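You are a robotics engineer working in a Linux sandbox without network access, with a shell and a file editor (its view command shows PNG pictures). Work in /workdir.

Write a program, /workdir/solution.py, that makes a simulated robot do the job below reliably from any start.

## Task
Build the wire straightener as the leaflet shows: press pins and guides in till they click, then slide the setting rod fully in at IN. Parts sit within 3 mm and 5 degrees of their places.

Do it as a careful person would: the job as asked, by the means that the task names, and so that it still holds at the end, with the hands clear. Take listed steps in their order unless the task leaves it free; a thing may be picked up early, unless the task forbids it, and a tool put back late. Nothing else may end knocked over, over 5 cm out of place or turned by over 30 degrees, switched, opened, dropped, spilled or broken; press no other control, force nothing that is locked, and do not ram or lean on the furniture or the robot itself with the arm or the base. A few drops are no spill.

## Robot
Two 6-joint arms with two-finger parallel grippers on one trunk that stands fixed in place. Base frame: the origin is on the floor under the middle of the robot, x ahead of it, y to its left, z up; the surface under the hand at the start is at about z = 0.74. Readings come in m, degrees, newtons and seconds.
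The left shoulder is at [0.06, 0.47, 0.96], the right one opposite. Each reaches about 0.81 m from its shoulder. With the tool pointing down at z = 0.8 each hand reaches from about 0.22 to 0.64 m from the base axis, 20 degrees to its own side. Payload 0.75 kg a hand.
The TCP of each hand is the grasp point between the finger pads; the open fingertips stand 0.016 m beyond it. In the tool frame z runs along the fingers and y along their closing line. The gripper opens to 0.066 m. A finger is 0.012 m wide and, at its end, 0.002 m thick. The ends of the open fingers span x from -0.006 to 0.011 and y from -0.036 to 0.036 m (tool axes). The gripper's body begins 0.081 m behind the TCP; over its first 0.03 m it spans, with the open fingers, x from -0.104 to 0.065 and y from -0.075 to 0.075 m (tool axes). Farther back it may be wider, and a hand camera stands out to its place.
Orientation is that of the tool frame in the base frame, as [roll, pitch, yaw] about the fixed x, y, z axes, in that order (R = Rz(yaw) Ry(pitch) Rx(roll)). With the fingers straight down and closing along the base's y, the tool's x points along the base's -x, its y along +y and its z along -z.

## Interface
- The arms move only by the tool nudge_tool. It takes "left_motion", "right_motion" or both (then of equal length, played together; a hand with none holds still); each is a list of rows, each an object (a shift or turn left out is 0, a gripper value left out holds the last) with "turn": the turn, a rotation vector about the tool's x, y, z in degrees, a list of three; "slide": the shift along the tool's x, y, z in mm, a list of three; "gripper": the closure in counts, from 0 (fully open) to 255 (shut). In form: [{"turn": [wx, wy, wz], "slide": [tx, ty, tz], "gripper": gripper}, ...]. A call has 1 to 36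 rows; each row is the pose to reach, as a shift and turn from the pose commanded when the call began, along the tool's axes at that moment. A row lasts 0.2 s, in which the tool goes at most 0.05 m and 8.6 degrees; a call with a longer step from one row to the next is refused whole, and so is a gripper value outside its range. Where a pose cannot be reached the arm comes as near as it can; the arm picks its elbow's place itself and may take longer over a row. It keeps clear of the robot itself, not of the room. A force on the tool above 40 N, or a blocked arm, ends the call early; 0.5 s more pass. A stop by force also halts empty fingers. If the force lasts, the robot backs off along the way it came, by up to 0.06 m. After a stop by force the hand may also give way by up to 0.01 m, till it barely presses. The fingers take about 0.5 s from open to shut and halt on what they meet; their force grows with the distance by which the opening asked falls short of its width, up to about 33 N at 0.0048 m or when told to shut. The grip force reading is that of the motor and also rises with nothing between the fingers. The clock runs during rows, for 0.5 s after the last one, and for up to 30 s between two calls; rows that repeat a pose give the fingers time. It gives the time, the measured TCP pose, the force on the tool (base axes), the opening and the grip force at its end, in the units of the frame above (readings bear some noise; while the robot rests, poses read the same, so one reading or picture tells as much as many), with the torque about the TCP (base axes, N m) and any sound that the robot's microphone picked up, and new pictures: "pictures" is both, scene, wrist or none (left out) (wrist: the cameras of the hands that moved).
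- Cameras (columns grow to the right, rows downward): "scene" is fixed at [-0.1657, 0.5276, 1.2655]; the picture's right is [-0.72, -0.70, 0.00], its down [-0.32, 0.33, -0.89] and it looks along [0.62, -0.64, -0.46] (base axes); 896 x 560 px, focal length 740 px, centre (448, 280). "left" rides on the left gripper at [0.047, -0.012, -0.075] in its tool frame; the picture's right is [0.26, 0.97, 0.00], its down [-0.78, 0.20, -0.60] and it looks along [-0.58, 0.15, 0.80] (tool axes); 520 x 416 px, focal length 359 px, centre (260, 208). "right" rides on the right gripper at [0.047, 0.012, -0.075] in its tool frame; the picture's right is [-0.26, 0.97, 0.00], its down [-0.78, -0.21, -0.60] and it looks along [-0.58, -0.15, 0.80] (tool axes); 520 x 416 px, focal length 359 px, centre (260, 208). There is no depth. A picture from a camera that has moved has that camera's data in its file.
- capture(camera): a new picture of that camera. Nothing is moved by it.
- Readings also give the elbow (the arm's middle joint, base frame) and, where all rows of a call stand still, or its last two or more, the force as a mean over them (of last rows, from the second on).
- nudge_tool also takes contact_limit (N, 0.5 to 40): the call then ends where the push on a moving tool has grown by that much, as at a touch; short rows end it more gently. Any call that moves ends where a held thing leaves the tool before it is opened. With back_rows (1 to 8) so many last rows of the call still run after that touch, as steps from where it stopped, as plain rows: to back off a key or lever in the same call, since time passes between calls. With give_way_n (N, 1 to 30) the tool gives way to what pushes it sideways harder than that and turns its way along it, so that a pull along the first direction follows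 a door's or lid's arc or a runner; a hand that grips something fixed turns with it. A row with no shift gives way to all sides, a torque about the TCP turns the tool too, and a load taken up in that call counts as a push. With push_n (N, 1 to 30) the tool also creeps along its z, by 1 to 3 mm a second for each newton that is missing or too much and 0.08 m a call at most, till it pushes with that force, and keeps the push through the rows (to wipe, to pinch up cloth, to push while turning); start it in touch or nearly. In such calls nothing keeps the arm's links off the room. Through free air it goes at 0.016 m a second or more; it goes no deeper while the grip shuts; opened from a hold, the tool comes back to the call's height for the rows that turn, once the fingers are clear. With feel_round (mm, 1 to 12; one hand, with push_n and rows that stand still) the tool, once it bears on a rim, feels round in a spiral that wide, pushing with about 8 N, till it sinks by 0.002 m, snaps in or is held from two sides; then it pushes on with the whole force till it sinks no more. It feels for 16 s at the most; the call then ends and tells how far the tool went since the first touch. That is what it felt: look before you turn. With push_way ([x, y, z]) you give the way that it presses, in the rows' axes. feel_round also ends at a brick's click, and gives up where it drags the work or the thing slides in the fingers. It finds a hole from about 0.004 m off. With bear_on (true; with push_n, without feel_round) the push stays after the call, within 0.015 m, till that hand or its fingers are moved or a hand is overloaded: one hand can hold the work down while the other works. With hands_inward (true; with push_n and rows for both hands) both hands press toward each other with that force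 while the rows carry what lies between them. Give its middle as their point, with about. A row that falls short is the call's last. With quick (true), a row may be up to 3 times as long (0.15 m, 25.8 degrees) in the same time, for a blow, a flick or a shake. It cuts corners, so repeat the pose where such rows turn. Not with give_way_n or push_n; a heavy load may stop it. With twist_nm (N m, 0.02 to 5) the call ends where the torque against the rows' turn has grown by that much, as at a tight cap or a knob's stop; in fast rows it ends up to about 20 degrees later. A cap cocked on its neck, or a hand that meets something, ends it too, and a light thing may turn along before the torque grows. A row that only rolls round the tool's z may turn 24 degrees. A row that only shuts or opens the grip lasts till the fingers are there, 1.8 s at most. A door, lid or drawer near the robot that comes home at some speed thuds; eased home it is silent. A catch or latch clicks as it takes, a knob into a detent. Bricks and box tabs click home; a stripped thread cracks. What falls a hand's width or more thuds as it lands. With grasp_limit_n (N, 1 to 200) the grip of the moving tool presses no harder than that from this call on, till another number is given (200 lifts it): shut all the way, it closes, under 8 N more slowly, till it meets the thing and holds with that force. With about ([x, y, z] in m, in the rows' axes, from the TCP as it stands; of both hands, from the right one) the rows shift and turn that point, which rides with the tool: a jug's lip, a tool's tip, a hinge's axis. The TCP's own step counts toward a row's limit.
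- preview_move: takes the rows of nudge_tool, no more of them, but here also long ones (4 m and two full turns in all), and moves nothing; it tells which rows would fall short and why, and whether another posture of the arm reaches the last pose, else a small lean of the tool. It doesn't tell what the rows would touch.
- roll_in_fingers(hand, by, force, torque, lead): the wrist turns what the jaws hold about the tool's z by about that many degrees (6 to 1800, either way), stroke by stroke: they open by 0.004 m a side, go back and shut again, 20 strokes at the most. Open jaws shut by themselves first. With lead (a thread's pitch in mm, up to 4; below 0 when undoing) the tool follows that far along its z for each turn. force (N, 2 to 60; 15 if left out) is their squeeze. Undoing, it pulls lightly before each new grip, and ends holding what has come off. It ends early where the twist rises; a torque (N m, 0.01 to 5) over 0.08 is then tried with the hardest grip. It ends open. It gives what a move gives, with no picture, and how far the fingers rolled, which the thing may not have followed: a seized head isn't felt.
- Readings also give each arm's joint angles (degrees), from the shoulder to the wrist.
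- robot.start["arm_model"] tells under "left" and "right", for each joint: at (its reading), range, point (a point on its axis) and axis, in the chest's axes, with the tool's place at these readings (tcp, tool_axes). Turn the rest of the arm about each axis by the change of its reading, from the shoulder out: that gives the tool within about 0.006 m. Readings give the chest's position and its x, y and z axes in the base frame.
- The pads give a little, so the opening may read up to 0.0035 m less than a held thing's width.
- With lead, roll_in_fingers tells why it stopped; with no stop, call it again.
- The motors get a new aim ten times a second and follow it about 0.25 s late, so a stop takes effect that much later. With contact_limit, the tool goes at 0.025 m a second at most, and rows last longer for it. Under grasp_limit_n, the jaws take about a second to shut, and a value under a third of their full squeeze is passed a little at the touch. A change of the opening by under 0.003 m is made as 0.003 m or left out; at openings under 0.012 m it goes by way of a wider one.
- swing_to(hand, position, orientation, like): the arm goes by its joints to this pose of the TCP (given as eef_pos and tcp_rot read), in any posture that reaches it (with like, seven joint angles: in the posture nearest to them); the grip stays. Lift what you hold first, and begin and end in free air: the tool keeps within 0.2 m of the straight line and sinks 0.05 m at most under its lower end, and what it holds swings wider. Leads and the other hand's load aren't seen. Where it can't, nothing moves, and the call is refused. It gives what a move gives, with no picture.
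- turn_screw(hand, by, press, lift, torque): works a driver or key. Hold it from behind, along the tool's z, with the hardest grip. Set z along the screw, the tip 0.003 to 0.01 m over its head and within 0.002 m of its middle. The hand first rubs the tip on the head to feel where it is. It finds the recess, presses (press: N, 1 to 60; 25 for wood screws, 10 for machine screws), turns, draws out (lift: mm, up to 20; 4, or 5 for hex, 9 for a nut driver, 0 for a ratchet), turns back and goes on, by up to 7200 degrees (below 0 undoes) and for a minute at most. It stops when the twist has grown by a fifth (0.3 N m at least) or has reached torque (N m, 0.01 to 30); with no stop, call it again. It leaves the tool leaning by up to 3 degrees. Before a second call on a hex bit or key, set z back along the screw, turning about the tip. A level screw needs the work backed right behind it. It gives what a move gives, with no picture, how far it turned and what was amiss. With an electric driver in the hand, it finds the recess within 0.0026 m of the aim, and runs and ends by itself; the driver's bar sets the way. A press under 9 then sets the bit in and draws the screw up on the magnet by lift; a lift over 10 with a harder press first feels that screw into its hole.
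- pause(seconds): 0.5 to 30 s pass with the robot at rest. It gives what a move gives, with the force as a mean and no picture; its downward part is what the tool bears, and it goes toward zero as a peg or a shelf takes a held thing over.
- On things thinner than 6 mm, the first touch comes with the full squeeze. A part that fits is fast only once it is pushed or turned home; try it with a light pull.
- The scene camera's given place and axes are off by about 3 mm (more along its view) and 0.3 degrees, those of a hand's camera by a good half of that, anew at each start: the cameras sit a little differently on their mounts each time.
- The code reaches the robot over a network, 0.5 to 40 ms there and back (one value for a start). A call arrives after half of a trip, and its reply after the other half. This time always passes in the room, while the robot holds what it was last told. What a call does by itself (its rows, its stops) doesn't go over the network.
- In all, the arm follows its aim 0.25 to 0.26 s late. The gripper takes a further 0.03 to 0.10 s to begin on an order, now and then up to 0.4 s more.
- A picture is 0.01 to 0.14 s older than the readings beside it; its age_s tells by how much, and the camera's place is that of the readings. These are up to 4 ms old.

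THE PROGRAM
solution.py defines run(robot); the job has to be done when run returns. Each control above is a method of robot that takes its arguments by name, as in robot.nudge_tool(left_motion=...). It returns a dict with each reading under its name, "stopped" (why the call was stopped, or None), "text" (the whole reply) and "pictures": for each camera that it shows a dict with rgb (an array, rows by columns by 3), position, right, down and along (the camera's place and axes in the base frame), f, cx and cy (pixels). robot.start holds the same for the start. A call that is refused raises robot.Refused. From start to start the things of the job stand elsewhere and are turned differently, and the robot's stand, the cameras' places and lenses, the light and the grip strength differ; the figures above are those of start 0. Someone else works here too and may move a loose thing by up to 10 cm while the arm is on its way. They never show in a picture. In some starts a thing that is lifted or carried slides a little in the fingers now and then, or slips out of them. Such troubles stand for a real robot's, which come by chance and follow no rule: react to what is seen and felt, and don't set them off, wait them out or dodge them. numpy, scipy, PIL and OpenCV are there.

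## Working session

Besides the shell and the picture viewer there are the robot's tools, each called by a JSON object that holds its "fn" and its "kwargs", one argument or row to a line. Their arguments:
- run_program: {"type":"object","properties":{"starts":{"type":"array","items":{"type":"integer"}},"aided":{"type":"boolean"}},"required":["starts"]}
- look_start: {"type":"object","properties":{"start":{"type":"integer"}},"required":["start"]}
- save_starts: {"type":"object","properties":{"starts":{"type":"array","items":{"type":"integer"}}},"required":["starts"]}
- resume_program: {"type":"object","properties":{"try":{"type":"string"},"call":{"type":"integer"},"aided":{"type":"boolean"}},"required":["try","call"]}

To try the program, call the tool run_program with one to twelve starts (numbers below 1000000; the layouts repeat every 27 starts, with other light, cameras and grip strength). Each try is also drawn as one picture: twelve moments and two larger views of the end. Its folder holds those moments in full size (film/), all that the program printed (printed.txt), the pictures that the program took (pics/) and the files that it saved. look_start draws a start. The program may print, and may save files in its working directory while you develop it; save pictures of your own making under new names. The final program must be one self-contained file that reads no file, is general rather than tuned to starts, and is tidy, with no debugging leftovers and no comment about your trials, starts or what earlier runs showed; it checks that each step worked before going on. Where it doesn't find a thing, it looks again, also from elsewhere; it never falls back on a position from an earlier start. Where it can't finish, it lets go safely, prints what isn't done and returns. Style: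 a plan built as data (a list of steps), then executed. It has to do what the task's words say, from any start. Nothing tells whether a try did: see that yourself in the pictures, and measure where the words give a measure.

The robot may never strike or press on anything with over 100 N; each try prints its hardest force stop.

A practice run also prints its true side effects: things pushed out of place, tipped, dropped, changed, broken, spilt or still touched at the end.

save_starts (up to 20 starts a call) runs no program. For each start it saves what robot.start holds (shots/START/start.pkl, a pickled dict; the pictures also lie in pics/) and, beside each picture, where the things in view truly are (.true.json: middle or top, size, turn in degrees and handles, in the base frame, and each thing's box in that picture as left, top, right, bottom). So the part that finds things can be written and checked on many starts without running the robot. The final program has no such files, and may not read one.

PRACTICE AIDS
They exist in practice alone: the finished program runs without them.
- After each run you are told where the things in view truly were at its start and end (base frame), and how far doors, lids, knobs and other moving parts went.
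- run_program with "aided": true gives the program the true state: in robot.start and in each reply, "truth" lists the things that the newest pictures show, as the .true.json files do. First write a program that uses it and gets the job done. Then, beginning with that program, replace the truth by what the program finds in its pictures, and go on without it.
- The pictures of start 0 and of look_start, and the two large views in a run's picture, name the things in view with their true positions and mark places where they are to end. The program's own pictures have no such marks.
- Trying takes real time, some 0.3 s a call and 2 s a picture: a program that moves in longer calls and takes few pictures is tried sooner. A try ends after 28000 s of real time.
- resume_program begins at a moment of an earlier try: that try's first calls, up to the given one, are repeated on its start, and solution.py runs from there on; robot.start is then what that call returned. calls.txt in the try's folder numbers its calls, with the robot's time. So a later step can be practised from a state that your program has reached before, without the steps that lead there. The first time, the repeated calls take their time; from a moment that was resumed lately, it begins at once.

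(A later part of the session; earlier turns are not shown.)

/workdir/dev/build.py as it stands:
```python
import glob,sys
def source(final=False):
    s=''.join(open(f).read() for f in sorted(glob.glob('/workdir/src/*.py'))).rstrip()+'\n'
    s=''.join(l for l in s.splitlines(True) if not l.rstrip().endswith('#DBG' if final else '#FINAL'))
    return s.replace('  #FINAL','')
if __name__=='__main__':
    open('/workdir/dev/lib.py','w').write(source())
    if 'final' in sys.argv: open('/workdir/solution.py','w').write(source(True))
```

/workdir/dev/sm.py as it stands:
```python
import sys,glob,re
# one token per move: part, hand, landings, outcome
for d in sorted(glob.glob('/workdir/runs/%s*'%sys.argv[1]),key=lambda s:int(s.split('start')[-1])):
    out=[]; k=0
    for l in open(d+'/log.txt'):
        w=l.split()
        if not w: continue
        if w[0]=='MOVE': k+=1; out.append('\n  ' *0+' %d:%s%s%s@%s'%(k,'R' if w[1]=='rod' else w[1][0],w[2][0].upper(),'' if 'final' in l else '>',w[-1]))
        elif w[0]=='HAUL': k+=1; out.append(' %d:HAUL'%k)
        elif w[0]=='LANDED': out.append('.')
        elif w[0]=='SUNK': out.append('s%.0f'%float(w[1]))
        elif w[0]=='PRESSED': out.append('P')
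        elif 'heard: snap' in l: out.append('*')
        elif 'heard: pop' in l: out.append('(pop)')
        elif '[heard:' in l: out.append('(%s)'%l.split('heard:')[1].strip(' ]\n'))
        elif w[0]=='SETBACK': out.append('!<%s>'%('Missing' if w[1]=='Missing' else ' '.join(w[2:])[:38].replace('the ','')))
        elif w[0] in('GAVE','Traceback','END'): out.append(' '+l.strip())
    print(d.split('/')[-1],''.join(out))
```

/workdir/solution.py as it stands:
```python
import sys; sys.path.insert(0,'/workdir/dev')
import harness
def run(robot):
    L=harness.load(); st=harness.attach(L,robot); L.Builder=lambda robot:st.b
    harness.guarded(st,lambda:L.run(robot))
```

{"fn": "resume_program", "kwargs": {
  "try": "027_start1069",
  "call": 1178
}}

```text
start 1069: the program ran to its end; ended at 2087 s after 162 calls; force stops 0; side effects: none; picture: runs/030_start1069/film.png
truly, at the start (base frame, m): orange straightener bed middle [0.542, -0.009, 0.751], turned -62.0 degrees; long bronze bush middle [0.319, 0.136, 0.75], turned -112.0 degrees; white grooved roller middle [0.429, 0.275, 0.747], turned -23.0 degrees; long bronze bush middle [0.304, -0.011, 0.75], turned 35.0 degrees; white grooved roller middle [0.43, 0.152, 0.763], turned -144.0 degrees; long bronze bush middle [0.351, 0.095, 0.748], turned -172.0 degrees; white grooved roller middle [0.546, 0.266, 0.755], turned -87.0 degrees; long bronze bush middle [0.671, 0.284, 0.75], turned 178.0 degrees; white grooved roller middle [0.651, 0.164, 0.757], turned 11.0 degrees; long bronze bush middle [0.554, 0.204, 0.766], turned 0.0 degrees; white grooved roller middle [0.354, 0.236, 0.763], turned 42.0 degrees; red-handled setting rod middle [0.394, -0.007, 0.77], turned -180.0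 degrees; steel axle pin middle [0.338, -0.187, 0.749], turned -71.0 degrees; steel axle pin middle [0.414, -0.297, 0.749], turned -56.0 degrees; steel axle pin middle [0.444, -0.105, 0.749], turned 143.0 degrees; steel axle pin middle [0.444, -0.228, 0.764], turned -75.0 degrees
truly, at the end (base frame, m): orange straightener bed middle [0.527, -0.007, 0.751], turned -70.0 degrees; white grooved roller middle [0.526, 0.046, 0.769], turned -168.0 degrees; white grooved roller middle [0.518, -0.036, 0.769], turned 97.0 degrees; white grooved roller middle [0.56, -0.048, 0.769], turned 150.0 degrees; white grooved roller middle [0.502, 0.011, 0.769], turned -46.0 degrees; white grooved roller middle [0.543, -0.001, 0.769], turned -60.0 degrees; red-handled setting rod middle [0.523, 0.004, 0.769], turned 20.0 degrees; steel axle pin middle [0.502, 0.011, 0.768], turned -118.0 degrees; steel axle pin middle [0.519, -0.036, 0.768], turned -82.0 degrees; steel axle pin middle [0.526, 0.046, 0.768], turned -151.0 degrees; steel axle pin middle [0.56, -0.048, 0.768], turned 131.0 degrees; steel axle pin middle [0.543, -0.001, 0.768], turned -31.0 degrees; brass wire guide middle [0.553, -0.081, 0.765], turned 110.0 degrees; brass wire guide middle [0.5, 0.068, 0.765], turned 110.0 degrees; red timer cam middle [0.368, -0.388, 0.762], turned -101.0 degrees; flanged bronze bush middle [0.37, -0.453, 0.754], turned -84.0 degrees
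The wire straightener is built; 7 of its 7 pins and guides were heard to click.
```

```bash
cd /workdir && grep -v '^      #' runs/030_start1069/log.txt | cut -c1-220 | grep -v '^  bed' | head -90
```

```text
START 1853.7 [[0.5446, 0.161, 0.8879], [0.3657, -0.4263, 1.0161]]
MATCH 0.000300000000000078
RESUMED ('/workdir/runs/027_start1069/points.pkl', 1178)
POINT c1178 t1854  done 17
POINT c1178 t1854 ('rod', 17) done 17
    track [ 0.6  1.  -0.7] [ 0.   0.1 -0.   0.1  0.2  0.1] [-3.3, 1.7, -0.2]
    track [-0.9 -0.6 -1.2] [ 0.   0.3 -0.2  0.2  0.3 -0. ] [-3.1, 2.9, 0.9]
    track [-1.4  0.5 -1.3] [ 0.1  0.4 -0.2  0.2  0.3 -0.1] [-3.8, 2.4, 4.9]
    track [-1.4  6.5 -1.6] [ 0.5  0.3 -0.   0.   0.4  0.2] [-4.6, 2.7, 4.3]
  PUSH 4.4 2.5 of 45.5 4.09
    track [-2.2  7.3 -4.2] [ 1.   0.4 -0.  -0.   0.3  0.2] [-0.6, 4.1, 0.8]
  PUSH 8.7 4.9 of 45.5 4.06
      [heard: pop]
    track [ 0.3  7.6 -5. ] [ 1.   0.5 -0.2 -0.2  0.4  0.2] [-4.3, 8.8, 5.0]
  PUSH 13.1 7.3 of 45.5 9.73
    track [ 1.9  9.6 -5. ] [ 1.   0.4 -0.3 -0.1  0.5  0.2] [-3.9, 9.4, 5.1]
  PUSH 17.4 10.7 of 45.5 10.16
      [heard: snap]
  CHECK rod [24.7  1.7  2. ] 0.45 98 2
SETBACK Missing [482.9 109.5 769.8]
  refind bed [0.1 0.9 0.5 0.2 0.  0.6] 0.55 1848
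  CHECK rod [20.8  1.3  1.4] 0.44 167 3
  ASTRAY [20.2  1.   1.8] 0.43 157
   search [474.9 131.5 766. ] 0.78 rod 0.60 467
REVIEW missing [0, 0, 0, 0, 0] bed [524.9  -8.  762. ] -70.35
POINT c1212 t1916 ('rod', 17) done 17
SETBACK Setback the rod cannot be pressed
  refind bed [-0.2 -0.6  0.7  0.2 -0.   0.2] 0.56 1840
  CHECK rod [39.2  2.8  2.5] 0.44 132 3
  ASTRAY [43.8  0.9  4.5] 0.62 163
REVIEW missing [0, 0, 0, 0, 0] bed [524.3  -7.9 762. ] -70.16
POINT c1216 t1933 ('rod', 17) done 17
  refit rod [1.2 2.4 0. ] 0.78 105
    track [ 0.2 -0.7  0.7] [-0.1 -0.1  0.   0.1 -0.1  0.1] [0.1, -1.0, 2.7]
    track [0.2 0.2 1.4] [-0.1 -0.1 -0.   0.1  0.1  0. ] [-2.1, 0.9, 2.4]
    track [1.  0.4 0.5] [-0.  -0.1 -0.2  0.2  0.2 -0. ] [-2.3, 0.2, 1.7]
    settle [1.  0.4 0.5]
  gripped 11.5 of 13.0 from 29.0 [1.  0.4 0.5]
      [heard: pop]
    track [-2.7 -1.3  1.8] [-0.2 -0.2  0.1  0.   0.3 -0.3] [6.1, -5.8, -2.9]
    track [ 2.  -0.3  1.3] [-0.2 -0.2  0.   0.1  0.1 -0.2] [8.3, -6.7, -4.0]
    track [0.9 0.  0.7] [-0.2 -0.3  0.1  0.2 -0.  -0.1] [8.2, -5.3, -4.8]
    track [ 1.  -0.3  0.1] [-0.2 -0.2 -0.1  0.3  0.   0. ] [7.7, -5.8, -3.8]
    track [-0.5  0.7 -0.2] [-0.1 -0.2 -0.1  0.3  0.2  0.1] [6.6, -5.2, -4.7]
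    track [0.6 0.1 0.1] [-0.  -0.1 -0.3  0.1  0.5  0.3] [7.6, -5.4, -4.8]
    track [-0.9  1.6 -0.8] [ 0.  -0.2 -0.1  0.   0.3  0. ] [6.5, -3.8, -4.1]
    track [ 0.3 -0.2 -1.6] [ 0.   0.1 -0.2  0.1  0.4  0.2] [7.1, -4.2, -5.1]
  gauge [-0.   0.4 -0.6  0.  -0.3 -0.3] 0.76 0.76 36
  post across 2.72 shown 1.00 at 290 room 45 of 54
  post across 1.25 shown 1.00 at 290 room 27 of 54
  gauge [ 1.8  1.1 -0.5  0.   0.5  0.1] 0.72 0.72 136
  ROD [213.2  14.8   0.5] tip [-35.2   0.6  14.8] handle [-213.2   -1.1   15.4] bed [524.5  -7. ] -70.64 [-2.1, 1.6, -1.2]
    track [-0.   0.9  1.3] [ 0.  -0.1 -0.1  0.1  0.3 -0.1] [-4.4, 2.8, 1.6]
  gauge [ 0.  -0.4  0.3 -0.  -0.4  0.5] 0.77 0.77 139
  ROD [205.    0.6   0.7] tip [-27.   -0.2   0.3] handle [-205.     1.5   -1.6] bed [524.2  -8.1] -70.57 [-4.4, 2.8, 1.6]
    track [ 0.8 -1.1  0.3] [ 0.1 -0.  -0.2 -0.1  0.3  0.1] [-4.8, 4.2, 1.2]
  gauge [ 0.2  0.4  0.5  0.  -0.3  0.1] 0.77 0.77 138
  ROD [193.2   1.2   0.3] tip [-15.2  -1.1   0. ] handle [-193.2   -0.9   -0.8] bed [524.2  -8.4] -70.63 [-4.8, 4.2, 1.2]
    track [-0.8  0.6 -1.7] [ 0.1  0.1 -0.1 -0.1  0.2  0. ] [-4.7, 3.5, 1.3]
  gauge [-0.1  0.1  0.1 -0.  -0.1  0.2] 0.80 0.80 136
  ROD [183.1   2.4   0.2] tip [-5.1  0.5  2.4] handle [-183.1    0.4    1.6] bed [524.1  -8.4] -70.70 [-4.7, 3.5, 1.3]
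    settle [-0.9  0.5 -2.4]
    settle [-0.1  0.6 -0.8]
    track [-0.3  1.8 -2.6] [ 0.2  0.2  0.  -0.1  0.   0.1] [-5.2, 4.0, 2.3]
    track [0.6 0.  0.5] [ 0.2  0.2 -0.1 -0.1  0.1  0.1] [-5.6, 3.3, 2.7]
    track [-0.8 -1.1 -0.6] [ 0.   0.3 -0.1 -0.   0.2 -0.2] [-5.5, 3.6, 0.5]
  gauge [ 0.6 -0.3  0.3  0.  -0.  -0.5] 0.79 0.79 127
  ROD [167.7   0.7   0.7] tip [10.3  0.6  0.5] handle [-167.7   -1.7    0.3] bed [524.2  -8.2] -70.74 [-5.5, 3.6, 0.5]
  ROD [167.6   0.6   0.6] tip [10.4  0.5  0.5] handle [-167.6   -1.7    0.3] bed [524.4  -8. ] -70.70 [-5.5, 3.6, 0.5]
    track [ 2.  -0.1  2.2] [ 0.1  0.2 -0.3 -0.   0.3 -0.2] [-6.9, 3.6, 1.9]
    track [ 0.7 -0.7  2.3] [ 0.1  0.  -0.3  0.1  0.4 -0.3] [-5.3, 4.0, 1.7]
  ROD [136.4   3.    0.3] tip [41.6  0.1 -3.2] handle [-136.4    0.    -2.3] bed [524.1  -8.2] -70.62 [-5.3, 4.0, 1.7]
    track [-0.1  0.2  1. ] [ 0.1 -0.1 -0.1  0.1  0.2 -0.4] [-6.3, 4.7, 1.3]
    track [ 0.9  0.1 -0.4] [ 0.1 -0.1 -0.1  0.1  0.  -0.3] [-6.7, 5.4, 1.9]
  ROD [105.3   0.3   0.3] tip [72.7 -0.5 -0.4] handle [-105.3    0.1    0.4] bed [524.3  -8.2] -70.57 [-6.7, 5.4, 1.9]
    track [ 1.4 -0.4 -0.2] [ 0.1 -0.  -0.3  0.2  0.  -0.2] [-7.2, 5.0, 1.3]
    track [-0.9 -0.5  0.1] [ 0.1 -0.1 -0.1  0.2 -0.2 -0.3] [-6.8, 5.9, 1.3]
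  ROD [72.7  0.4  0.2] tip [105.3  -0.1  -0.6] handle [-72.7  -0.4  -0.1] bed [524.2  -8.6] -70.63 [-6.8, 5.9, 1.3]
    track [0.5 0.8 0.9] [ 0.1 -0.2 -0.1  0.2 -0.1 -0.3] [-7.7, 6.5, 2.3]
    track [2.2 1.2 0.6] [ 0.2 -0.1 -0.3  0.3 -0.1 -0.1] [-8.6, 7.1, 2.2]
  ROD [43.8  0.8  0.2] tip [134.2   0.1  -1.2] handle [-43.8   0.3  -0.6] bed [524.5  -8.1] -70.79 [-8.6, 7.1, 2.2]
  CHECK rod [39.9  0.3  0.8] 0.73 162 2
POINT c1269 t2002 ('rod', 17) done 17
    track [-0.9 -0.2 -0.4] [-0.1  0.2 -0.1 -0.   0.2  0. ] [-3.5, 2.0, 1.6]
    track [-1.5  1.  -2.1] [ 0.1  0.4 -0.2 -0.1  0.2  0.1] [-4.0, 1.6, 3.3]
    track [ 0.8 -0.6 -1. ] [ 0.1  0.4 -0.4 -0.4  0.   0.3] [-4.2, 2.5, 4.1]
    track [-0.7  0.9  0.9] [ 0.2  0.3 -0.1  0.1  0.  -0. ] [-4.9, 2.1, 3.6]
  PUSH 4.7 5.7 of 39.9 3.64
    track [-0.7 -0.4 -0.1] [ 0.2  0.3 -0.1  0.3 -0.  -0.2] [-3.7, 1.5, 3.4]
  PUSH 9.4 9.8 of 39.9 2.67
```

{"fn": "run_program", "kwargs": {
  "starts": [1081,1084,1086,1087,1089,1090,1091,1092,1094,1099]
}}

```text
start 1081: the program ran to its end; ended at 1543 s after 1132 calls; force stops 0; side effects: none; picture: runs/031_start1081/film.png
truly, at the start (base frame, m): orange straightener bed middle [0.543, -0.054, 0.751], turned -172.0 degrees; long bronze bush middle [0.451, 0.035, 0.75], turned -160.0 degrees; white grooved roller middle [0.639, 0.105, 0.763], turned -115.0 degrees; long bronze bush middle [0.64, 0.047, 0.75], turned 39.0 degrees; white grooved roller middle [0.544, 0.079, 0.763], turned -100.0 degrees; long bronze bush middle [0.694, 0.186, 0.75], turned -155.0 degrees; white grooved roller middle [0.335, -0.017, 0.747], turned -115.0 degrees; long bronze bush middle [0.441, 0.172, 0.766], turned -2.0 degrees; white grooved roller middle [0.537, 0.233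, 0.747], turned 99.0 degrees; long bronze bush middle [0.61, 0.186, 0.766], turned 142.0 degrees; white grooved roller middle [0.308, 0.171, 0.747], turned 12.0 degrees; red-handled setting rod middle [0.396, -0.05, 0.77], turned -180.0 degrees; steel axle pin middle [0.309, -0.208, 0.749], turned -78.0 degrees; steel axle pin middle [0.409, -0.327, 0.749], turned 175.0 degrees; steel axle pin middle [0.444, -0.212, 0.764], turned 53.0 degrees; steel axle pin middle [0.591, -0.34, 0.749], turned 58.0 degrees
truly, at the end (base frame, m): orange straightener bed middle [0.536, -0.023, 0.751], turned -117.0 degrees; white grooved roller middle [0.508, -0.037, 0.769], turned -82.0 degrees; white grooved roller middle [0.552, -0.031, 0.769], turned -78.0 degrees; white grooved roller middle [0.574, 0.013, 0.769], turned 55.0 degrees; white grooved roller middle [0.528, -0.076, 0.769], turned -163.0 degrees; white grooved roller middle [0.531, 0.007, 0.769], turned -35.0 degrees; red-handled setting rod middle [0.541, -0.013, 0.769], turned 153.0 degrees; steel axle pin middle [0.532, 0.007, 0.768], turned -87.0 degrees; steel axle pin middle [0.528, -0.075, 0.768], turned -48.0 degrees; steel axle pin middle [0.574, 0.013, 0.768], turned -12.0 degrees; steel axle pin middle [0.509, -0.037, 0.768], turned -26.0 degrees; steel axle pin middle [0.551, -0.031, 0.768], turned -62.0 degrees; brass wire guide middle [0.572, 0.047, 0.765], turned 63.0 degrees; brass wire guide middle [0.499, -0.093, 0.765], turned -117.0 degrees; red timer cam middle [0.368, -0.438, 0.762], turned -101.0 degrees; white top bearing middle [0.43, -0.437, 0.756], turned 34.0 degrees
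The wire straightener is built; 7 of its 7 pins and guides were heard to click.

start 1084: the program ran to its end; ended at 1589 s after 1155 calls; force stops 0; side effects: none; picture: runs/031_start1084/film.png
truly, at the start (base frame, m): orange straightener bed middle [0.551, -0.079, 0.751], turned 26.0 degrees; long bronze bush middle [0.642, 0.232, 0.75], turned 123.0 degrees; white grooved roller middle [0.519, 0.21, 0.757], turned -171.0 degrees; long bronze bush middle [0.473, 0.022, 0.75], turned 17.0 degrees; white grooved roller middle [0.529, 0.051, 0.747], turned 120.0 degrees; long bronze bush middle [0.584, -0.22, 0.766], turned 97.0 degrees; white grooved roller middle [0.585, 0.072, 0.763], turned -10.0 degrees; long bronze bush middle [0.38, 0.115, 0.766], turned 171.0 degrees; white grooved roller middle [0.34, 0.062, 0.757], turned -72.0 degrees; long bronze bush middle [0.533, 0.119, 0.766], turned 61.0 degrees; white grooved roller middle [0.59, 0.198, 0.763], turned 40.0 degrees; red-handled setting rod middle [0.394, -0.058, 0.77], turned 178.0 degrees; steel axle pin middle [0.327, -0.287, 0.749], turned -92.0 degrees; steel axle pin middle [0.37, -0.377, 0.749], turned -48.0 degrees; steel axle pin middle [0.444, -0.212, 0.764], turned 53.0 degrees; steel axle pin middle [0.436, -0.341, 0.749], turned 171.0 degrees
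truly, at the end (base frame, m): orange straightener bed middle [0.547, -0.056, 0.751], turned -43.0 degrees; white grooved roller middle [0.559, -0.044, 0.769], turned 129.0 degrees; white grooved roller middle [0.553, -0.086, 0.769], turned 50.0 degrees; white grooved roller middle [0.523, -0.009, 0.769], turned -69.0 degrees; white grooved roller middle [0.595, -0.078, 0.769], turned 21.0 degrees; white grooved roller middle [0.517, -0.052, 0.769], turned -22.0 degrees; red-handled setting rod middle [0.539, -0.049, 0.769], turned -133.0 degrees; steel axle pin middle [0.522, -0.009, 0.768], turned -108.0 degrees; steel axle pin middle [0.517, -0.052, 0.768], turned -145.0 degrees; steel axle pin middle [0.595, -0.078, 0.768], turned -153.0 degrees; steel axle pin middle [0.559, -0.044, 0.768], turned -152.0 degrees; steel axle pin middle [0.553, -0.086, 0.769], turned 179.0 degrees; brass wire guide middle [0.604, -0.11, 0.765], turned 137.0 degrees; brass wire guide middle [0.489, -0.002, 0.765], turned 137.0 degrees; red timer cam middle [0.368, -0.438, 0.762], turned -101.0 degrees; white top bearing middle [0.43, -0.437, 0.756], turned 34.0 degrees
The wire straightener is built; 7 of its 7 pins and guides were heard to click.

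start 1086: the program ran to its end; ended at 1192 s after 848 calls; force stops 0; side effects: none; picture: runs/031_start1086/film.png
truly, at the start (base frame, m): orange straightener bed middle [0.54, 0.045, 0.751], turned -90.0 degrees; long bronze bush middle [0.412, 0.329, 0.75], turned -137.0 degrees; white grooved roller middle [0.56, 0.244, 0.763], turned -8.0 degrees; long bronze bush middle [0.481, 0.105, 0.75], turned -25.0 degrees; white grooved roller middle [0.63, 0.12, 0.747], turned 105.0 degrees; long bronze bush middle [0.428, 0.142, 0.75], turned -141.0 degrees; white grooved roller middle [0.634, 0.206, 0.763], turned -149.0 degrees; long bronze bush middle [0.542, 0.33, 0.748], turned 9.0 degrees; white grooved roller middle [0.503, 0.181, 0.763], turned 116.0 degrees; long bronze bush middle [0.349, 0.33, 0.75], turned -172.0 degrees; white grooved roller middle [0.634, 0.326, 0.747], turned 19.0 degrees; red-handled setting rod middle [0.394, 0.043, 0.77], turned -180.0 degrees; steel axle pin middle [0.317, -0.011, 0.749], turned 28.0 degrees; steel axle pin middle [0.337, -0.14, 0.749], turned -83.0 degrees; steel axle pin middle [0.483, -0.134, 0.764], turned 43.0 degrees; steel axle pin middle [0.471, -0.199, 0.764], turned -85.0 degrees
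truly, at the end (base frame, m): orange straightener bed middle [0.54, 0.045, 0.751], turned -90.0 degrees; white grooved roller middle [0.558, -0.005, 0.769], turned 62.0 degrees; white grooved roller middle [0.522, 0.02, 0.769], turned 132.0 degrees; long bronze bush middle [0.557, 0.095, 0.768], turned 57.0 degrees; white grooved roller middle [0.558, 0.045, 0.769], turned -151.0 degrees; white grooved roller middle [0.558, 0.095, 0.769], turned 138.0 degrees; white grooved roller middle [0.522, 0.07, 0.769], turned 51.0 degrees; red-handled setting rod middle [0.54, 0.056, 0.769], turned -180.0 degrees; steel axle pin middle [0.523, 0.02, 0.768], turned -171.0 degrees; steel axle pin middle [0.557, 0.045, 0.768], turned 117.0 degrees; steel axle pin middle [0.523, 0.07, 0.768], turned -38.0 degrees; steel axle pin middle [0.557, -0.005, 0.768], turned 159.0 degrees; steel axle pin middle [0.557, 0.095, 0.768], turned 162.0 degrees; brass wire guide middle [0.54, 0.124, 0.765], turned 90.0 degrees; brass wire guide middle [0.54, -0.034, 0.765], turned -90.0 degrees; flanged bronze bush middle [0.37, -0.403, 0.754], turned -84.0 degrees
The wire straightener is built; 7 of its 7 pins and guides were heard to click.

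start 1087: the program ran to its end; ended at 1896 s after 1203 calls; force stops 0; side effects: none; picture: runs/031_start1087/film.png
truly, at the start (base frame, m): orange straightener bed middle [0.552, 0.145, 0.751], turned -89.0 degrees; long bronze bush middle [0.482, 0.223, 0.75], turned 76.0 degrees; white grooved roller middle [0.617, 0.448, 0.747], turned 69.0 degrees; long bronze bush middle [0.319, 0.211, 0.75], turned 47.0 degrees; white grooved roller middle [0.642, 0.167, 0.747], turned 131.0 degrees; long bronze bush middle [0.492, 0.298, 0.766], turned -10.0 degrees; white grooved roller middle [0.298, 0.422, 0.757], turned -133.0 degrees; long bronze bush middle [0.697, 0.404, 0.75], turned -107.0 degrees; white grooved roller middle [0.45, 0.063, 0.747], turned 98.0 degrees; long bronze bush middle [0.592, 0.272, 0.748], turned 8.0 degrees; white grooved roller middle [0.627, 0.389, 0.757], turned -88.0 degrees; red-handled setting rod middle [0.382, 0.163, 0.77], turned 174.0 degrees; steel axle pin middle [0.323, 0.023, 0.749], turned 18.0 degrees; steel axle pin middle [0.384, -0.137, 0.749], turned 0.0 degrees; steel axle pin middle [0.444, -0.012, 0.764], turned 53.0 degrees; steel axle pin middle [0.568, -0.15, 0.749], turned 173.0 degrees
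truly, at the end (base frame, m): orange straightener bed middle [0.552, 0.144, 0.751], turned -90.0 degrees; white grooved roller middle [0.57, 0.094, 0.769], turned 139.0 degrees; long bronze bush middle [0.57, 0.194, 0.768], turned -171.0 degrees; white grooved roller middle [0.534, 0.119, 0.769], turned 122.0 degrees; white grooved roller middle [0.57, 0.194, 0.769], turned -140.0 degrees; white grooved roller middle [0.57, 0.144, 0.769], turned -179.0 degrees; white grooved roller middle [0.535, 0.169, 0.769], turned 132.0 degrees; red-handled setting rod middle [0.552, 0.155, 0.769], turned 180.0 degrees; steel axle pin middle [0.57, 0.194, 0.769], turned 78.0 degrees; steel axle pin middle [0.535, 0.119, 0.768], turned 137.0 degrees; steel axle pin middle [0.569, 0.094, 0.768], turned 72.0 degrees; steel axle pin middle [0.535, 0.169, 0.768], turned 112.0 degrees; steel axle pin middle [0.569, 0.144, 0.769], turned -110.0 degrees; brass wire guide middle [0.552, 0.223, 0.765], turned 90.0 degrees; brass wire guide middle [0.552, 0.065, 0.765], turned 90.0 degrees; aluminium bearing bridge middle [0.395, -0.455, 0.764], turned -90.0 degrees
The wire straightener is built; 7 of its 7 pins and guides were heard to click.

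start 1089: the program ran to its end; ended at 1435 s after 958 calls; force stops 0; side effects: none; picture: runs/031_start1089/film.png
truly, at the start (base frame, m): orange straightener bed middle [0.54, -0.005, 0.751], turned -90.0 degrees; long bronze bush middle [0.535, 0.283, 0.75], turned 180.0 degrees; white grooved roller middle [0.617, 0.102, 0.747], turned 92.0 degrees; long bronze bush middle [0.318, -0.042, 0.75], turned -128.0 degrees; white grooved roller middle [0.339, 0.281, 0.747], turned 104.0 degrees; long bronze bush middle [0.469, 0.147, 0.766], turned 156.0 degrees; white grooved roller middle [0.343, 0.193, 0.763], turned 18.0 degrees; long bronze bush middle [0.634, -0.063, 0.75], turned 172.0 degrees; white grooved roller middle [0.634, 0.281, 0.747], turned 75.0 degrees; long bronze bush middle [0.511, -0.12, 0.75], turned -12.0 degrees; white grooved roller middle [0.332, 0.092, 0.747], turned -176.0 degrees; red-handled setting rod middle [0.394, -0.007, 0.77], turned 180.0 degrees; steel axle pin middle [0.322, -0.176, 0.749], turned 92.0 degrees; steel axle pin middle [0.404, -0.303, 0.749], turned 46.0 degrees; steel axle pin middle [0.463, -0.12, 0.749], turned -10.0 degrees; steel axle pin middle [0.444, -0.228, 0.764], turned -75.0 degrees
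truly, at the end (base frame, m): orange straightener bed middle [0.54, -0.005, 0.751], turned -90.0 degrees; white grooved roller middle [0.522, 0.02, 0.769], turned 140.0 degrees; white grooved roller middle [0.557, 0.045, 0.769], turned -85.0 degrees; white grooved roller middle [0.558, -0.005, 0.769], turned 180.0 degrees; white grooved roller middle [0.522, -0.03, 0.769], turned 139.0 degrees; white grooved roller middle [0.558, -0.055, 0.769], turned -176.0 degrees; red-handled setting rod middle [0.54, 0.006, 0.769], turned 180.0 degrees; steel axle pin middle [0.557, -0.055, 0.768], turned -98.0 degrees; steel axle pin middle [0.523, 0.02, 0.768], turned -90.0 degrees; steel axle pin middle [0.523, -0.03, 0.768], turned -24.0 degrees; steel axle pin middle [0.557, 0.045, 0.768], turned 66.0 degrees; steel axle pin middle [0.557, -0.005, 0.769], turned 62.0 degrees; brass wire guide middle [0.54, -0.084, 0.765], turned -90.0 degrees; brass wire guide middle [0.54, 0.074, 0.765], turned 90.0 degrees; red timer cam middle [0.368, -0.388, 0.762], turned -101.0 degrees; flanged bronze bush middle [0.37, -0.453, 0.754], turned -84.0 degrees
The wire straightener is built; 7 of its 7 pins and guides were heard to click.

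start 1090: the program ran to its end; ended at 1542 s after 1067 calls; force stops 0; side effects: none; picture: runs/031_start1090/film.png
truly, at the start (base frame, m): orange straightener bed middle [0.587, 0.048, 0.751], turned -117.0 degrees; long bronze bush middle [0.472, 0.06, 0.75], turned -101.0 degrees; white grooved roller middle [0.343, 0.195, 0.763], turned 93.0 degrees; long bronze bush middle [0.555, 0.332, 0.75], turned -96.0 degrees; white grooved roller middle [0.319, 0.02, 0.747], turned 97.0 degrees; long bronze bush middle [0.506, 0.283, 0.766], turned 16.0 degrees; white grooved roller middle [0.635, 0.323, 0.747], turned -114.0 degrees; long bronze bush middle [0.574, 0.282, 0.766], turned 96.0 degrees; white grooved roller middle [0.312, 0.096, 0.747], turned 4.0 degrees; long bronze bush middle [0.617, 0.242, 0.766], turned -159.0 degrees; white grooved roller middle [0.473, 0.116, 0.747], turned -11.0 degrees; red-handled setting rod middle [0.391, 0.041, 0.77], turned -180.0 degrees; steel axle pin middle [0.329, -0.064, 0.749], turned 86.0 degrees; steel axle pin middle [0.408, -0.229, 0.764], turned -176.0 degrees; steel axle pin middle [0.464, -0.029, 0.749], turned -158.0 degrees; steel axle pin middle [0.469, -0.217, 0.764], turned -64.0 degrees
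truly, at the end (base frame, m): orange straightener bed middle [0.574, 0.057, 0.751], turned -106.0 degrees; white grooved roller middle [0.605, 0.1, 0.769], turned -41.0 degrees; white grooved roller middle [0.549, 0.038, 0.769], turned -54.0 degrees; white grooved roller middle [0.591, 0.052, 0.769], turned 172.0 degrees; white grooved roller middle [0.576, 0.004, 0.769], turned -69.0 degrees; red-handled setting rod middle [0.577, 0.068, 0.769], turned 164.0 degrees; steel axle pin middle [0.59, 0.052, 0.769], turned -135.0 degrees; steel axle pin middle [0.604, 0.1, 0.768], turned -56.0 degrees; steel axle pin middle [0.55, 0.038, 0.768], turned 153.0 degrees; steel axle pin middle [0.576, 0.004, 0.768], turned 72.0 degrees; brass wire guide middle [0.596, 0.133, 0.765], turned -106.0 degrees; brass wire guide middle [0.551, -0.019, 0.765], turned -106.0 degrees; flanged bronze bush middle [0.37, -0.403, 0.754], turned -84.0 degrees; yellow timer cam middle [0.429, -0.401, 0.763], turned -72.0 degrees; red timer cam middle [0.368, -0.338, 0.762], turned -101.0 degrees; white top bearing middle [0.43, -0.337, 0.756], turned 34.0 degrees
The wire straightener is built; 7 of its 7 pins and guides were heard to click.

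start 1091: the program ran to its end; ended at 1297 s after 917 calls; force stops 0; side effects: none; picture: runs/031_start1091/film.png
truly, at the start (base frame, m): orange straightener bed middle [0.547, -0.04, 0.751], turned -96.0 degrees; long bronze bush middle [0.648, 0.055, 0.75], turned -148.0 degrees; white grooved roller middle [0.317, 0.245, 0.747], turned -126.0 degrees; long bronze bush middle [0.475, 0.004, 0.75], turned -74.0 degrees; white grooved roller middle [0.436, 0.208, 0.763], turned -136.0 degrees; long bronze bush middle [0.474, 0.153, 0.766], turned 90.0 degrees; white grooved roller middle [0.691, 0.196, 0.747], turned -118.0 degrees; long bronze bush middle [0.336, 0.037, 0.75], turned 172.0 degrees; white grooved roller middle [0.522, 0.228, 0.747], turned -59.0 degrees; long bronze bush middle [0.376, 0.136, 0.766], turned 48.0 degrees; white grooved roller middle [0.588, 0.186, 0.763], turned 55.0 degrees; red-handled setting rod middle [0.394, -0.049, 0.77], turned 176.0 degrees; steel axle pin middle [0.396, -0.209, 0.764], turned 158.0 degrees; steel axle pin middle [0.417, -0.358, 0.749], turned -9.0 degrees; steel axle pin middle [0.458, -0.21, 0.764], turned 52.0 degrees; steel axle pin middle [0.489, -0.357, 0.749], turned 179.0 degrees
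truly, at the end (base frame, m): orange straightener bed middle [0.548, -0.041, 0.751], turned -98.0 degrees; white grooved roller middle [0.566, -0.043, 0.769], turned -47.0 degrees; white grooved roller middle [0.573, 0.006, 0.769], turned -30.0 degrees; white grooved roller middle [0.534, -0.014, 0.769], turned -160.0 degrees; long bronze bush middle [0.572, 0.006, 0.768], turned 175.0 degrees; white grooved roller middle [0.559, -0.093, 0.769], turned 26.0 degrees; red-handled setting rod middle [0.55, -0.03, 0.769], turned 172.0 degrees; steel axle pin middle [0.572, 0.006, 0.769], turned 25.0 degrees; steel axle pin middle [0.528, -0.063, 0.768], turned -149.0 degrees; steel axle pin middle [0.566, -0.043, 0.768], turned -77.0 degrees; steel axle pin middle [0.535, -0.014, 0.768], turned -86.0 degrees; steel axle pin middle [0.559, -0.093, 0.768], turned -119.0 degrees; brass wire guide middle [0.559, 0.037, 0.765], turned 82.0 degrees; brass wire guide middle [0.538, -0.119, 0.765], turned -98.0 degrees; red timer cam middle [0.368, -0.438, 0.762], turned -101.0 degrees; white top bearing middle [0.43, -0.437, 0.756], turned 34.0 degrees
The wire straightener is built; 7 of its 7 pins and guides were heard to click.

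start 1092: the program ran to its end; ended at 1390 s after 997 calls; force stops 0; side effects: none; picture: runs/031_start1092/film.png
truly, at the start (base frame, m): orange straightener bed middle [0.54, 0.045, 0.751], turned -90.0 degrees; long bronze bush middle [0.472, 0.015, 0.75], turned -8.0 degrees; white grooved roller middle [0.37, 0.324, 0.747], turned 47.0 degrees; long bronze bush middle [0.459, 0.338, 0.75], turned 131.0 degrees; white grooved roller middle [0.618, 0.19, 0.763], turned 20.0 degrees; long bronze bush middle [0.45, 0.148, 0.748], turned -180.0 degrees; white grooved roller middle [0.614, 0.055, 0.747], turned -18.0 degrees; long bronze bush middle [0.353, 0.171, 0.766], turned 74.0 degrees; white grooved roller middle [0.55, 0.237, 0.763], turned -72.0 degrees; long bronze bush middle [0.327, 0.245, 0.75], turned -175.0 degrees; white grooved roller middle [0.607, 0.332, 0.747], turned -106.0 degrees; red-handled setting rod middle [0.387, 0.036, 0.77], turned 173.0 degrees; steel axle pin middle [0.321, -0.08, 0.749], turned -50.0 degrees; steel axle pin middle [0.336, -0.165, 0.749], turned 130.0 degrees; steel axle pin middle [0.461, -0.023, 0.749], turned -1.0 degrees; steel axle pin middle [0.483, -0.206, 0.764], turned -82.0 degrees
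truly, at the end (base frame, m): orange straightener bed middle [0.54, 0.045, 0.751], turned -90.0 degrees; white grooved roller middle [0.522, 0.02, 0.769], turned -65.0 degrees; white grooved roller middle [0.558, 0.095, 0.769], turned 7.0 degrees; white grooved roller middle [0.558, 0.045, 0.769], turned 65.0 degrees; white grooved roller middle [0.558, -0.005, 0.769], turned 4.0 degrees; long bronze bush middle [0.523, 0.07, 0.768], turned 156.0 degrees; white grooved roller middle [0.523, 0.07, 0.769], turned -76.0 degrees; red-handled setting rod middle [0.54, 0.056, 0.769], turned -180.0 degrees; steel axle pin middle [0.557, 0.045, 0.768], turned 88.0 degrees; steel axle pin middle [0.523, 0.07, 0.768], turned -142.0 degrees; steel axle pin middle [0.557, 0.095, 0.768], turned 128.0 degrees; steel axle pin middle [0.557, -0.005, 0.768], turned -177.0 degrees; steel axle pin middle [0.523, 0.02, 0.768], turned -128.0 degrees; brass wire guide middle [0.54, 0.124, 0.765], turned 90.0 degrees; brass wire guide middle [0.54, -0.034, 0.765], turned -90.0 degrees; flanged bronze bush middle [0.37, -0.403, 0.754], turned -84.0 degrees
The wire straightener is built; 7 of its 7 pins and guides were heard to click.

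start 1094: the program ran to its end; ended at 1284 s after 884 calls; force stops 0; side effects: none; picture: runs/031_start1094/film.png
truly, at the start (base frame, m): orange straightener bed middle [0.566, -0.001, 0.751], turned -89.0 degrees; long bronze bush middle [0.44, -0.09, 0.75], turned -2.0 degrees; white grooved roller middle [0.55, 0.125, 0.763], turned -3.0 degrees; long bronze bush middle [0.47, 0.272, 0.75], turned 60.0 degrees; white grooved roller middle [0.463, 0.032, 0.747], turned -145.0 degrees; long bronze bush middle [0.639, -0.052, 0.75], turned -37.0 degrees; white grooved roller middle [0.669, 0.274, 0.747], turned -132.0 degrees; long bronze bush middle [0.546, 0.175, 0.766], turned 6.0 degrees; white grooved roller middle [0.456, 0.122, 0.763], turned 58.0 degrees; long bronze bush middle [0.648, 0.142, 0.75], turned 66.0 degrees; white grooved roller middle [0.324, 0.164, 0.755], turned -1.0 degrees; red-handled setting rod middle [0.363, -0.008, 0.77], turned 179.0 degrees; steel axle pin middle [0.313, -0.138, 0.749], turned -57.0 degrees; steel axle pin middle [0.339, -0.253, 0.749], turned 96.0 degrees; steel axle pin middle [0.444, -0.162, 0.764], turned 53.0 degrees; steel axle pin middle [0.433, -0.302, 0.749], turned -10.0 degrees
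truly, at the end (base frame, m): orange straightener bed middle [0.566, -0.001, 0.751], turned -89.0 degrees; white grooved roller middle [0.548, 0.023, 0.769], turned -22.0 degrees; long bronze bush middle [0.583, 0.049, 0.768], turned -69.0 degrees; white grooved roller middle [0.585, -0.051, 0.769], turned -153.0 degrees; white grooved roller middle [0.549, -0.027, 0.769], turned 166.0 degrees; white grooved roller middle [0.583, 0.049, 0.769], turned 137.0 degrees; white grooved roller middle [0.584, -0.001, 0.769], turned 132.0 degrees; red-handled setting rod middle [0.566, 0.01, 0.769], turned -179.0 degrees; steel axle pin middle [0.583, 0.049, 0.769], turned 99.0 degrees; steel axle pin middle [0.549, 0.023, 0.768], turned -97.0 degrees; steel axle pin middle [0.584, -0.051, 0.769], turned -58.0 degrees; steel axle pin middle [0.549, -0.027, 0.768], turned -149.0 degrees; steel axle pin middle [0.584, -0.001, 0.768], turned 166.0 degrees; brass wire guide middle [0.565, 0.078, 0.765], turned 91.0 degrees; brass wire guide middle [0.568, -0.08, 0.765], turned -89.0 degrees; red timer cam middle [0.368, -0.388, 0.762], turned -101.0 degrees
The wire straightener is built; 7 of its 7 pins and guides were heard to click.

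start 1099: the program ran to its end; ended at 1544 s after 1059 calls; force stops 0; side effects: none; picture: runs/031_start1099/film.png
truly, at the start (base frame, m): orange straightener bed middle [0.539, 0.063, 0.751], turned 168.0 degrees; long bronze bush middle [0.505, 0.253, 0.766], turned -162.0 degrees; white grooved roller middle [0.54, 0.313, 0.756], turned -174.0 degrees; long bronze bush middle [0.363, 0.268, 0.766], turned -139.0 degrees; white grooved roller middle [0.311, 0.07, 0.747], turned 46.0 degrees; long bronze bush middle [0.302, 0.128, 0.75], turned -61.0 degrees; white grooved roller middle [0.419, 0.194, 0.763], turned 3.0 degrees; long bronze bush middle [0.33, 0.338, 0.75], turned 170.0 degrees; white grooved roller middle [0.528, 0.178, 0.763], turned 150.0 degrees; long bronze bush middle [0.376, 0.318, 0.75], turned -122.0 degrees; white grooved roller middle [0.659, 0.33, 0.747], turned 157.0 degrees; red-handled setting rod middle [0.394, 0.043, 0.77], turned 180.0 degrees; steel axle pin middle [0.325, -0.049, 0.749], turned -12.0 degrees; steel axle pin middle [0.365, -0.245, 0.749], turned -1.0 degrees; steel axle pin middle [0.444, -0.112, 0.764], turned 53.0 degrees; steel axle pin middle [0.444, -0.178, 0.764], turned -75.0 degrees
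truly, at the end (base frame, m): orange straightener bed middle [0.525, 0.074, 0.751], turned -132.0 degrees; white grooved roller middle [0.529, 0.105, 0.769], turned 46.0 degrees; white grooved roller middle [0.539, 0.063, 0.769], turned -64.0 degrees; white grooved roller middle [0.571, 0.1, 0.769], turned -153.0 degrees; white grooved roller middle [0.495, 0.067, 0.769], turned 173.0 degrees; white grooved roller middle [0.505, 0.025, 0.769], turned -95.0 degrees; red-handled setting rod middle [0.533, 0.083, 0.769], turned 138.0 degrees; steel axle pin middle [0.529, 0.105, 0.768], turned 148.0 degrees; steel axle pin middle [0.505, 0.026, 0.768], turned -80.0 degrees; steel axle pin middle [0.572, 0.1, 0.768], turned 117.0 degrees; steel axle pin middle [0.538, 0.063, 0.768], turned -133.0 degrees; steel axle pin middle [0.496, 0.067, 0.768], turned -119.0 degrees; brass wire guide middle [0.473, 0.015, 0.765], turned -132.0 degrees; brass wire guide middle [0.578, 0.134, 0.765], turned -132.0 degrees; flanged bronze bush middle [0.37, -0.403, 0.754], turned -84.0 degrees; yellow timer cam middle [0.429, -0.401, 0.763], turned -72.0 degrees
The wire straightener is built; 7 of its 7 pins and guides were heard to click.
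```

```bash
cd /workdir && export OMP_NUM_THREADS=1 && python dev/sm.py 031 2>&1 | cut -c1-260 | head -120; for d in runs/031_*; do echo $d $(grep -c SETBACK $d/log.txt) thuds $(grep -c thud $d/log.txt) stops $(grep -c STOPPED $d/log.txt); done
```

```text
031_start1081  1:bR@65.s4 2:bL@134.s4 3:bL@188.s4 4:bL@226.s5 5:bL@261.s5 6:rR@298.s14 7:rL@348.s16 8:rL>@400 9:rR@428.s15 10:rL@474.s14 11:rL@530.s15 12:pR@568.s20*P 13:pR@644.s20*P 14:pR@711.s20*P 15:pR@792.s26*P 16:pR@862..s21*P 17:HAUL 18:gR>@996 19:gL@103
031_start1084  1:bR@66.s4 2:bR@134.s4 3:bR@179.s5 4:bL>@218 5:bR@250.s4 6:bL@292.s4 7:rR@337.s16 8:rR@398.s14 9:rL@444.s16 10:rL>@492 11:rR@521.s15 12:rL@563.s15 13:pR@625.s20*P 14:pR@709.s20*P 15:pR@778.s26*P 16:pR@850.s21*P 17:pR@927..s22*P 18:HAUL 19:HAUL 2
031_start1086  1:bL@60.s4 2:bL@128.s6 3:bL@174.s5 4:bL@214.s5 5:bL@258.s4 6:rL@309.s14 7:rL@346.s15 8:rL@389.s16 9:rL@430.s16 10:rL@475.s14 11:pL@539.s19*P 12:pL@623.s20*P 13:pR@697.s20*P 14:pR@772.s20*P 15:pL@846.s21*P 16:gR>@926 17:gL@959.s7*P 18:gR@1039.s9*
031_start1087  1:bL@64.s5 2:bL@140.s5 3:bL@182.s4 4:bL@231.s4 5:bL@278.s4 6:rL@330.s15 7:rL@379.s14 8:rL@426.s16 9:rL@473.s16 10:rL@518.s14 11:pL@572.s20*P 12:pL@654.s20*P 13:pL@727...s22*P 14:pR>@834 15:pL@869.s20*P 16:pR>@947 17:pL@990.s20*P 18:gR>@1077!<fin
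031_start1089  1:bR@66.s4 2:bL@133.s4 3:bL@183.s4 4:bR@228.s4 5:bR>@276!<fingers do not get to bush> 6:bR@319.s5 7:rR@363.s15 8:rL@402.s16 9:rL@458.s15 10:rL@510.s14 11:rL@564.s14 12:pR@608.s20*P 13:pR@691!<stopped in row 5 (right hand): hel> 14:pR@732.s20*P 1
031_start1090  1:bL@62.s4 2:bL@122.s5 3:bL@171.s5 4:bR@210.s4 5:bL@257.s4 6:rL@303.s14 7:rL@355.s16 8:rL@418.s14 9:rL@463!<fingers do not get to roller> 10:rL@503.s14 11:rL@552.s15 12:pR>@612 13:pL@649.s20*P 14:pR@730.s19*P 15:pR>@817 16:pL@859.s20*P 17:pR@939
031_start1091  1:bL@63.s4 2:bR@130.s4 3:bR@175.s4 4:bL@221.s5 5:bL@267.s4 6:rL@300.s15 7:rL@343.s15 8:rL>@389 9:rR@419.s16 10:rL@469.s16 11:rL@536.s14 12:pR@580.s20*P 13:pR@655.s20*P 14:pR@730.s20*P 15:pR@802.s21*P 16:pR@874.s20*P 17:gR>@956 18:gR>@982 19:gL@1
031_start1092  1:rL>@63 2:bL@116.s3 3:bL@172.s4 4:bR@220.s4 5:bL@274.s4 6:bL@322.s4 7:rL@374.s14 8:rL@421.s16 9:rL@478.s14 10:rL@525.s16 11:rL@581.s16 12:pR@641.s20*P 13:pL@723.s20*P 14:pL@816.s21*P 15:pR@895.s20*P 16:pR@984.s21*P 17:gR>@1069 18:gL@1101.s8*P 1
031_start1094  1:bR>@59 2:bR@115.s4 3:bL@175.s4 4:bL@215.s4 5:bL@262.s4 6:bL@316.s4 7:rR@358.s1.s16 8:rL@426.s15 9:rL@476.s14 10:rL@523.s15 11:rL@563.s14 12:pR@621.s20*P 13:pR@700.s21*P 14:pL@774.s24*P 15:pR@856.s19*P 16:pR@937.s20*P 17:gR@1021.s6*P 18:gR>@109
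031_start1099  1:bL@67.s4 2:bL@130.s5 3:bL@183.s5 4:bL@228.s4 5:bL@270.s5 6:rL@316.s15 7:rL@364.s16 8:rL@414.s16 9:rL@471.s16 10:rL@514.s15 11:pL@568.s20*P 12:pL@640.s21*P 13:pR@728!<stopped in row 5 (right hand): hel> 14:pR@776.s18*P 15:pR@857.s20*P 16:pR@937
runs/031_start1081 1 thuds 0 stops 1
runs/031_start1084 0 thuds 0 stops 0
runs/031_start1086 0 thuds 0 stops 0
runs/031_start1087 12 thuds 0 stops 0
runs/031_start1089 4 thuds 0 stops 1
runs/031_start1090 2 thuds 0 stops 1
runs/031_start1091 0 thuds 0 stops 0
runs/031_start1092 0 thuds 0 stops 0
runs/031_start1094 0 thuds 0 stops 0
runs/031_start1099 1 thuds 0 stops 1
```

```bash
cd /workdir && cp src/* old/v26/ && python dev/build.py final && cp solution.py old/v26/solution_final.py && wc -l solution.py && awk 'length>120 {print FNR}' solution.py; grep -n -E "DBG|FINAL|log\(|show\(|open\(|pickle|CHECKPOINT|LOG|SHOW" solution.py; python -m pyflakes solution.py 2>&1 | head; python -c "
import runpy; d=runpy.run_path('solution.py'); print('run' in d)"; sed -n 1,40p solution.py
```

```text
3004 solution.py
482:        warmth = np.log((ground[..., 0] + 5) / (ground[..., 2] + 5))
484:        return np.minimum(np.log((smooth[..., 0] + 8) / (ground[..., 0] + 8)), 0.8) * blue
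489:        red, green, blue = cv2.split(cv2.log(blur(self.rgb.astype(np.float32), 0.7) + 20.0))
495:        red, green, blue = cv2.split(cv2.log(cv2.pyrDown(self.rgb.astype(np.float32)) + 6.0))
503:        paints = 1 + (3 * np.log1p((misfit ** 2).sum(-1) / 4) + np.log(table[:, 2:].prod(-1))).argmin(-1)
python3.13: No module named pyflakes
True
"""Builds the wire straightener: bushes, rollers, axle pins, wire guides, setting rod.

The robot first calibrates its arms and cameras on the marks of the two kit trays and
maps the bench.  It then works through a list of steps.  Every step looks at its part,
plans a grip that suits both ends of the move (with a stop on the bench or a change of
hands where none does), measures the part in the fingers, sets it in and checks it.

Lengths are in mm and angles in degrees; poses are 4 x 4 matrices in the base frame.
"""
from collections import Counter
from collections.abc import Callable
from contextlib import suppress
from copy import copy
from dataclasses import dataclass
from functools import cache, cached_property
from itertools import chain, islice, pairwise, product

import cv2
import numpy as np
from scipy.spatial import ConvexHull
from scipy.spatial.transform import Rotation

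cv2.setNumThreads(1)

X, Y, Z = 0, 1, 2
UP = np.array([0.0, 0.0, 1.0])
BENCH = 740.0


class Setback(Exception):
    """A move did not go as planned; the step has to look again and start over."""


class Missing(Setback):
    """A part is not where it was thought to be: the place, and pictures of it."""


# ------------------------------------------------------------------ geometry

def turn(axis, angle):
```

```bash
cd /workdir && export OMP_NUM_THREADS=1 && python dev/sm.py 031 2>&1 | grep -E "1087|1089|1090|1081|1099" | fold -w 240; grep -h STOPPED runs/031_*/log.txt | cut -c1-220
```

```text
031_start1081  1:bR@65.s4 2:bL@134.s4 3:bL@188.s4 4:bL@226.s5 5:bL@261.s5 6:rR@298.s14 7:rL@348.s16 8:rL>@400 9:rR@428.s15 10:rL@474.s14 11:rL@530.s15 12:pR@568.s20*P 13:pR@644.s20*P 14:pR@711.s20*P 15:pR@792.s26*P 16:pR@862..s21*P 17:HAUL 
18:gR>@996 19:gL@1039.s6*P 20:gR@1111.s7*PPP 21:HAUL!<stopped in row 6 (left hand): arm > 22:HAUL 23:RL@1351(pop)P*PPP END cpu 95 sim 1543 calls 1132 rss 315
031_start1086  1:bL@60.s4 2:bL@128.s6 3:bL@174.s5 4:bL@214.s5 5:bL@258.s4 6:rL@309.s14 7:rL@346.s15 8:rL@389.s16 9:rL@430.s16 10:rL@475.s14 11:pL@539.s19*P 12:pL@623.s20*P 13:pR@697.s20*P 14:pR@772.s20*P 15:pL@846.s21*P 16:gR>@926 17:gL@959
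.s7*P 18:gR@1039.s9*P 19:RL@1099 END cpu 77 sim 1192 calls 848 rss 352
031_start1087  1:bL@64.s5 2:bL@140.s5 3:bL@182.s4 4:bL@231.s4 5:bL@278.s4 6:rL@330.s15 7:rL@379.s14 8:rL@426.s16 9:rL@473.s16 10:rL@518.s14 11:pL@572.s20*P 12:pL@654.s20*P 13:pL@727...s22*P 14:pR>@834 15:pL@869.s20*P 16:pR>@947 17:pL@990.s2
0*P 18:gR>@1077!<fingers missed guide> 19:gL>@1131!<fingers missed guide> 20:gL>@1181!<guide lies otherwise than thought> 21:gR>@1221!<guide lies otherwise than thought> 22:gR>@1270!<fingers missed guide> 23:gR>@1318!<fingers missed guide> 
24:gL>@1366!<guide lies otherwise than thought> 25:gR>@1402!<guide lies otherwise than thought> 26:gR>@1452!<fingers missed guide> 27:gL>@1500!<guide lies otherwise than thought> 28:gL>@1538!<guide has slid in fingers>!<Missing> 29:gL@1600.
s8*P 30:gR>@1677 31:gL@1719.s7*P 32:RL@1797 END cpu 149 sim 1896 calls 1203 rss 433
031_start1089  1:bR@66.s4 2:bL@133.s4 3:bL@183.s4 4:bR@228.s4 5:bR>@276!<fingers do not get to bush> 6:bR@319.s5 7:rR@363.s15 8:rL@402.s16 9:rL@458.s15 10:rL@510.s14 11:rL@564.s14 12:pR@608.s20*P 13:pR@691!<stopped in row 5 (right hand): he
l> 14:pR@732.s20*P 15:pR@805.s24*P 16:pR@880.s25*P 17:pR>@960!<Missing> 18:pR@1019.s25*P 19:gR@1095.s8*P 20:gR>@1164!<fingers missed guide> 21:gR>@1201 22:gL@1234.s8*P 23:RL@1306 END cpu 101 sim 1435 calls 958 rss 423
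031_start1090  1:bL@62.s4 2:bL@122.s5 3:bL@171.s5 4:bR@210.s4 5:bL@257.s4 6:rL@303.s14 7:rL@355.s16 8:rL@418.s14 9:rL@463!<fingers do not get to roller> 10:rL@503.s14 11:rL@552.s15 12:pR>@612 13:pL@649.s20*P 14:pR@730.s19*P 15:pR>@817 16:pL
@859.s20*P 17:pR@939.s20*P 18:pR>@1019 19:pL@1047.s20*P 20:gR>@1126 21:gL@1158.s8*P 22:gR>@1224 23:gR@1256.s8*P 24:HAUL!<stopped in row 6 (left hand): held> 25:RL@1359(pop)P*PPP END cpu 88 sim 1542 calls 1067 rss 307
031_start1099  1:bL@67.s4 2:bL@130.s5 3:bL@183.s5 4:bL@228.s4 5:bL@270.s5 6:rL@316.s15 7:rL@364.s16 8:rL@414.s16 9:rL@471.s16 10:rL@514.s15 11:pL@568.s20*P 12:pL@640.s21*P 13:pR@728!<stopped in row 5 (right hand): hel> 14:pR@776.s18*P 15:pR
@857.s20*P 16:pR@937.s20*P 17:HAUL 18:HAUL 19:gR>@1104 20:gL@1132.s7*P 21:gR>@1199 22:gR@1235.s7*PPP 23:HAUL 24:RL@1403PP END cpu 89 sim 1544 calls 1059 rss 302
      [STOPPED stopped in row 6 (left hand): the arm was blocked; the commanded pose is now the measured one]
      [STOPPED stopped in row 5 (right hand): the held thing left the tool; the commanded pose is now the measured one]
      [STOPPED stopped in row 6 (left hand): the held thing left the tool; the commanded pose is now the measured one]
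      [STOPPED stopped in row 5 (right hand): the held thing left the tool; the commanded pose is now the measured one]
```

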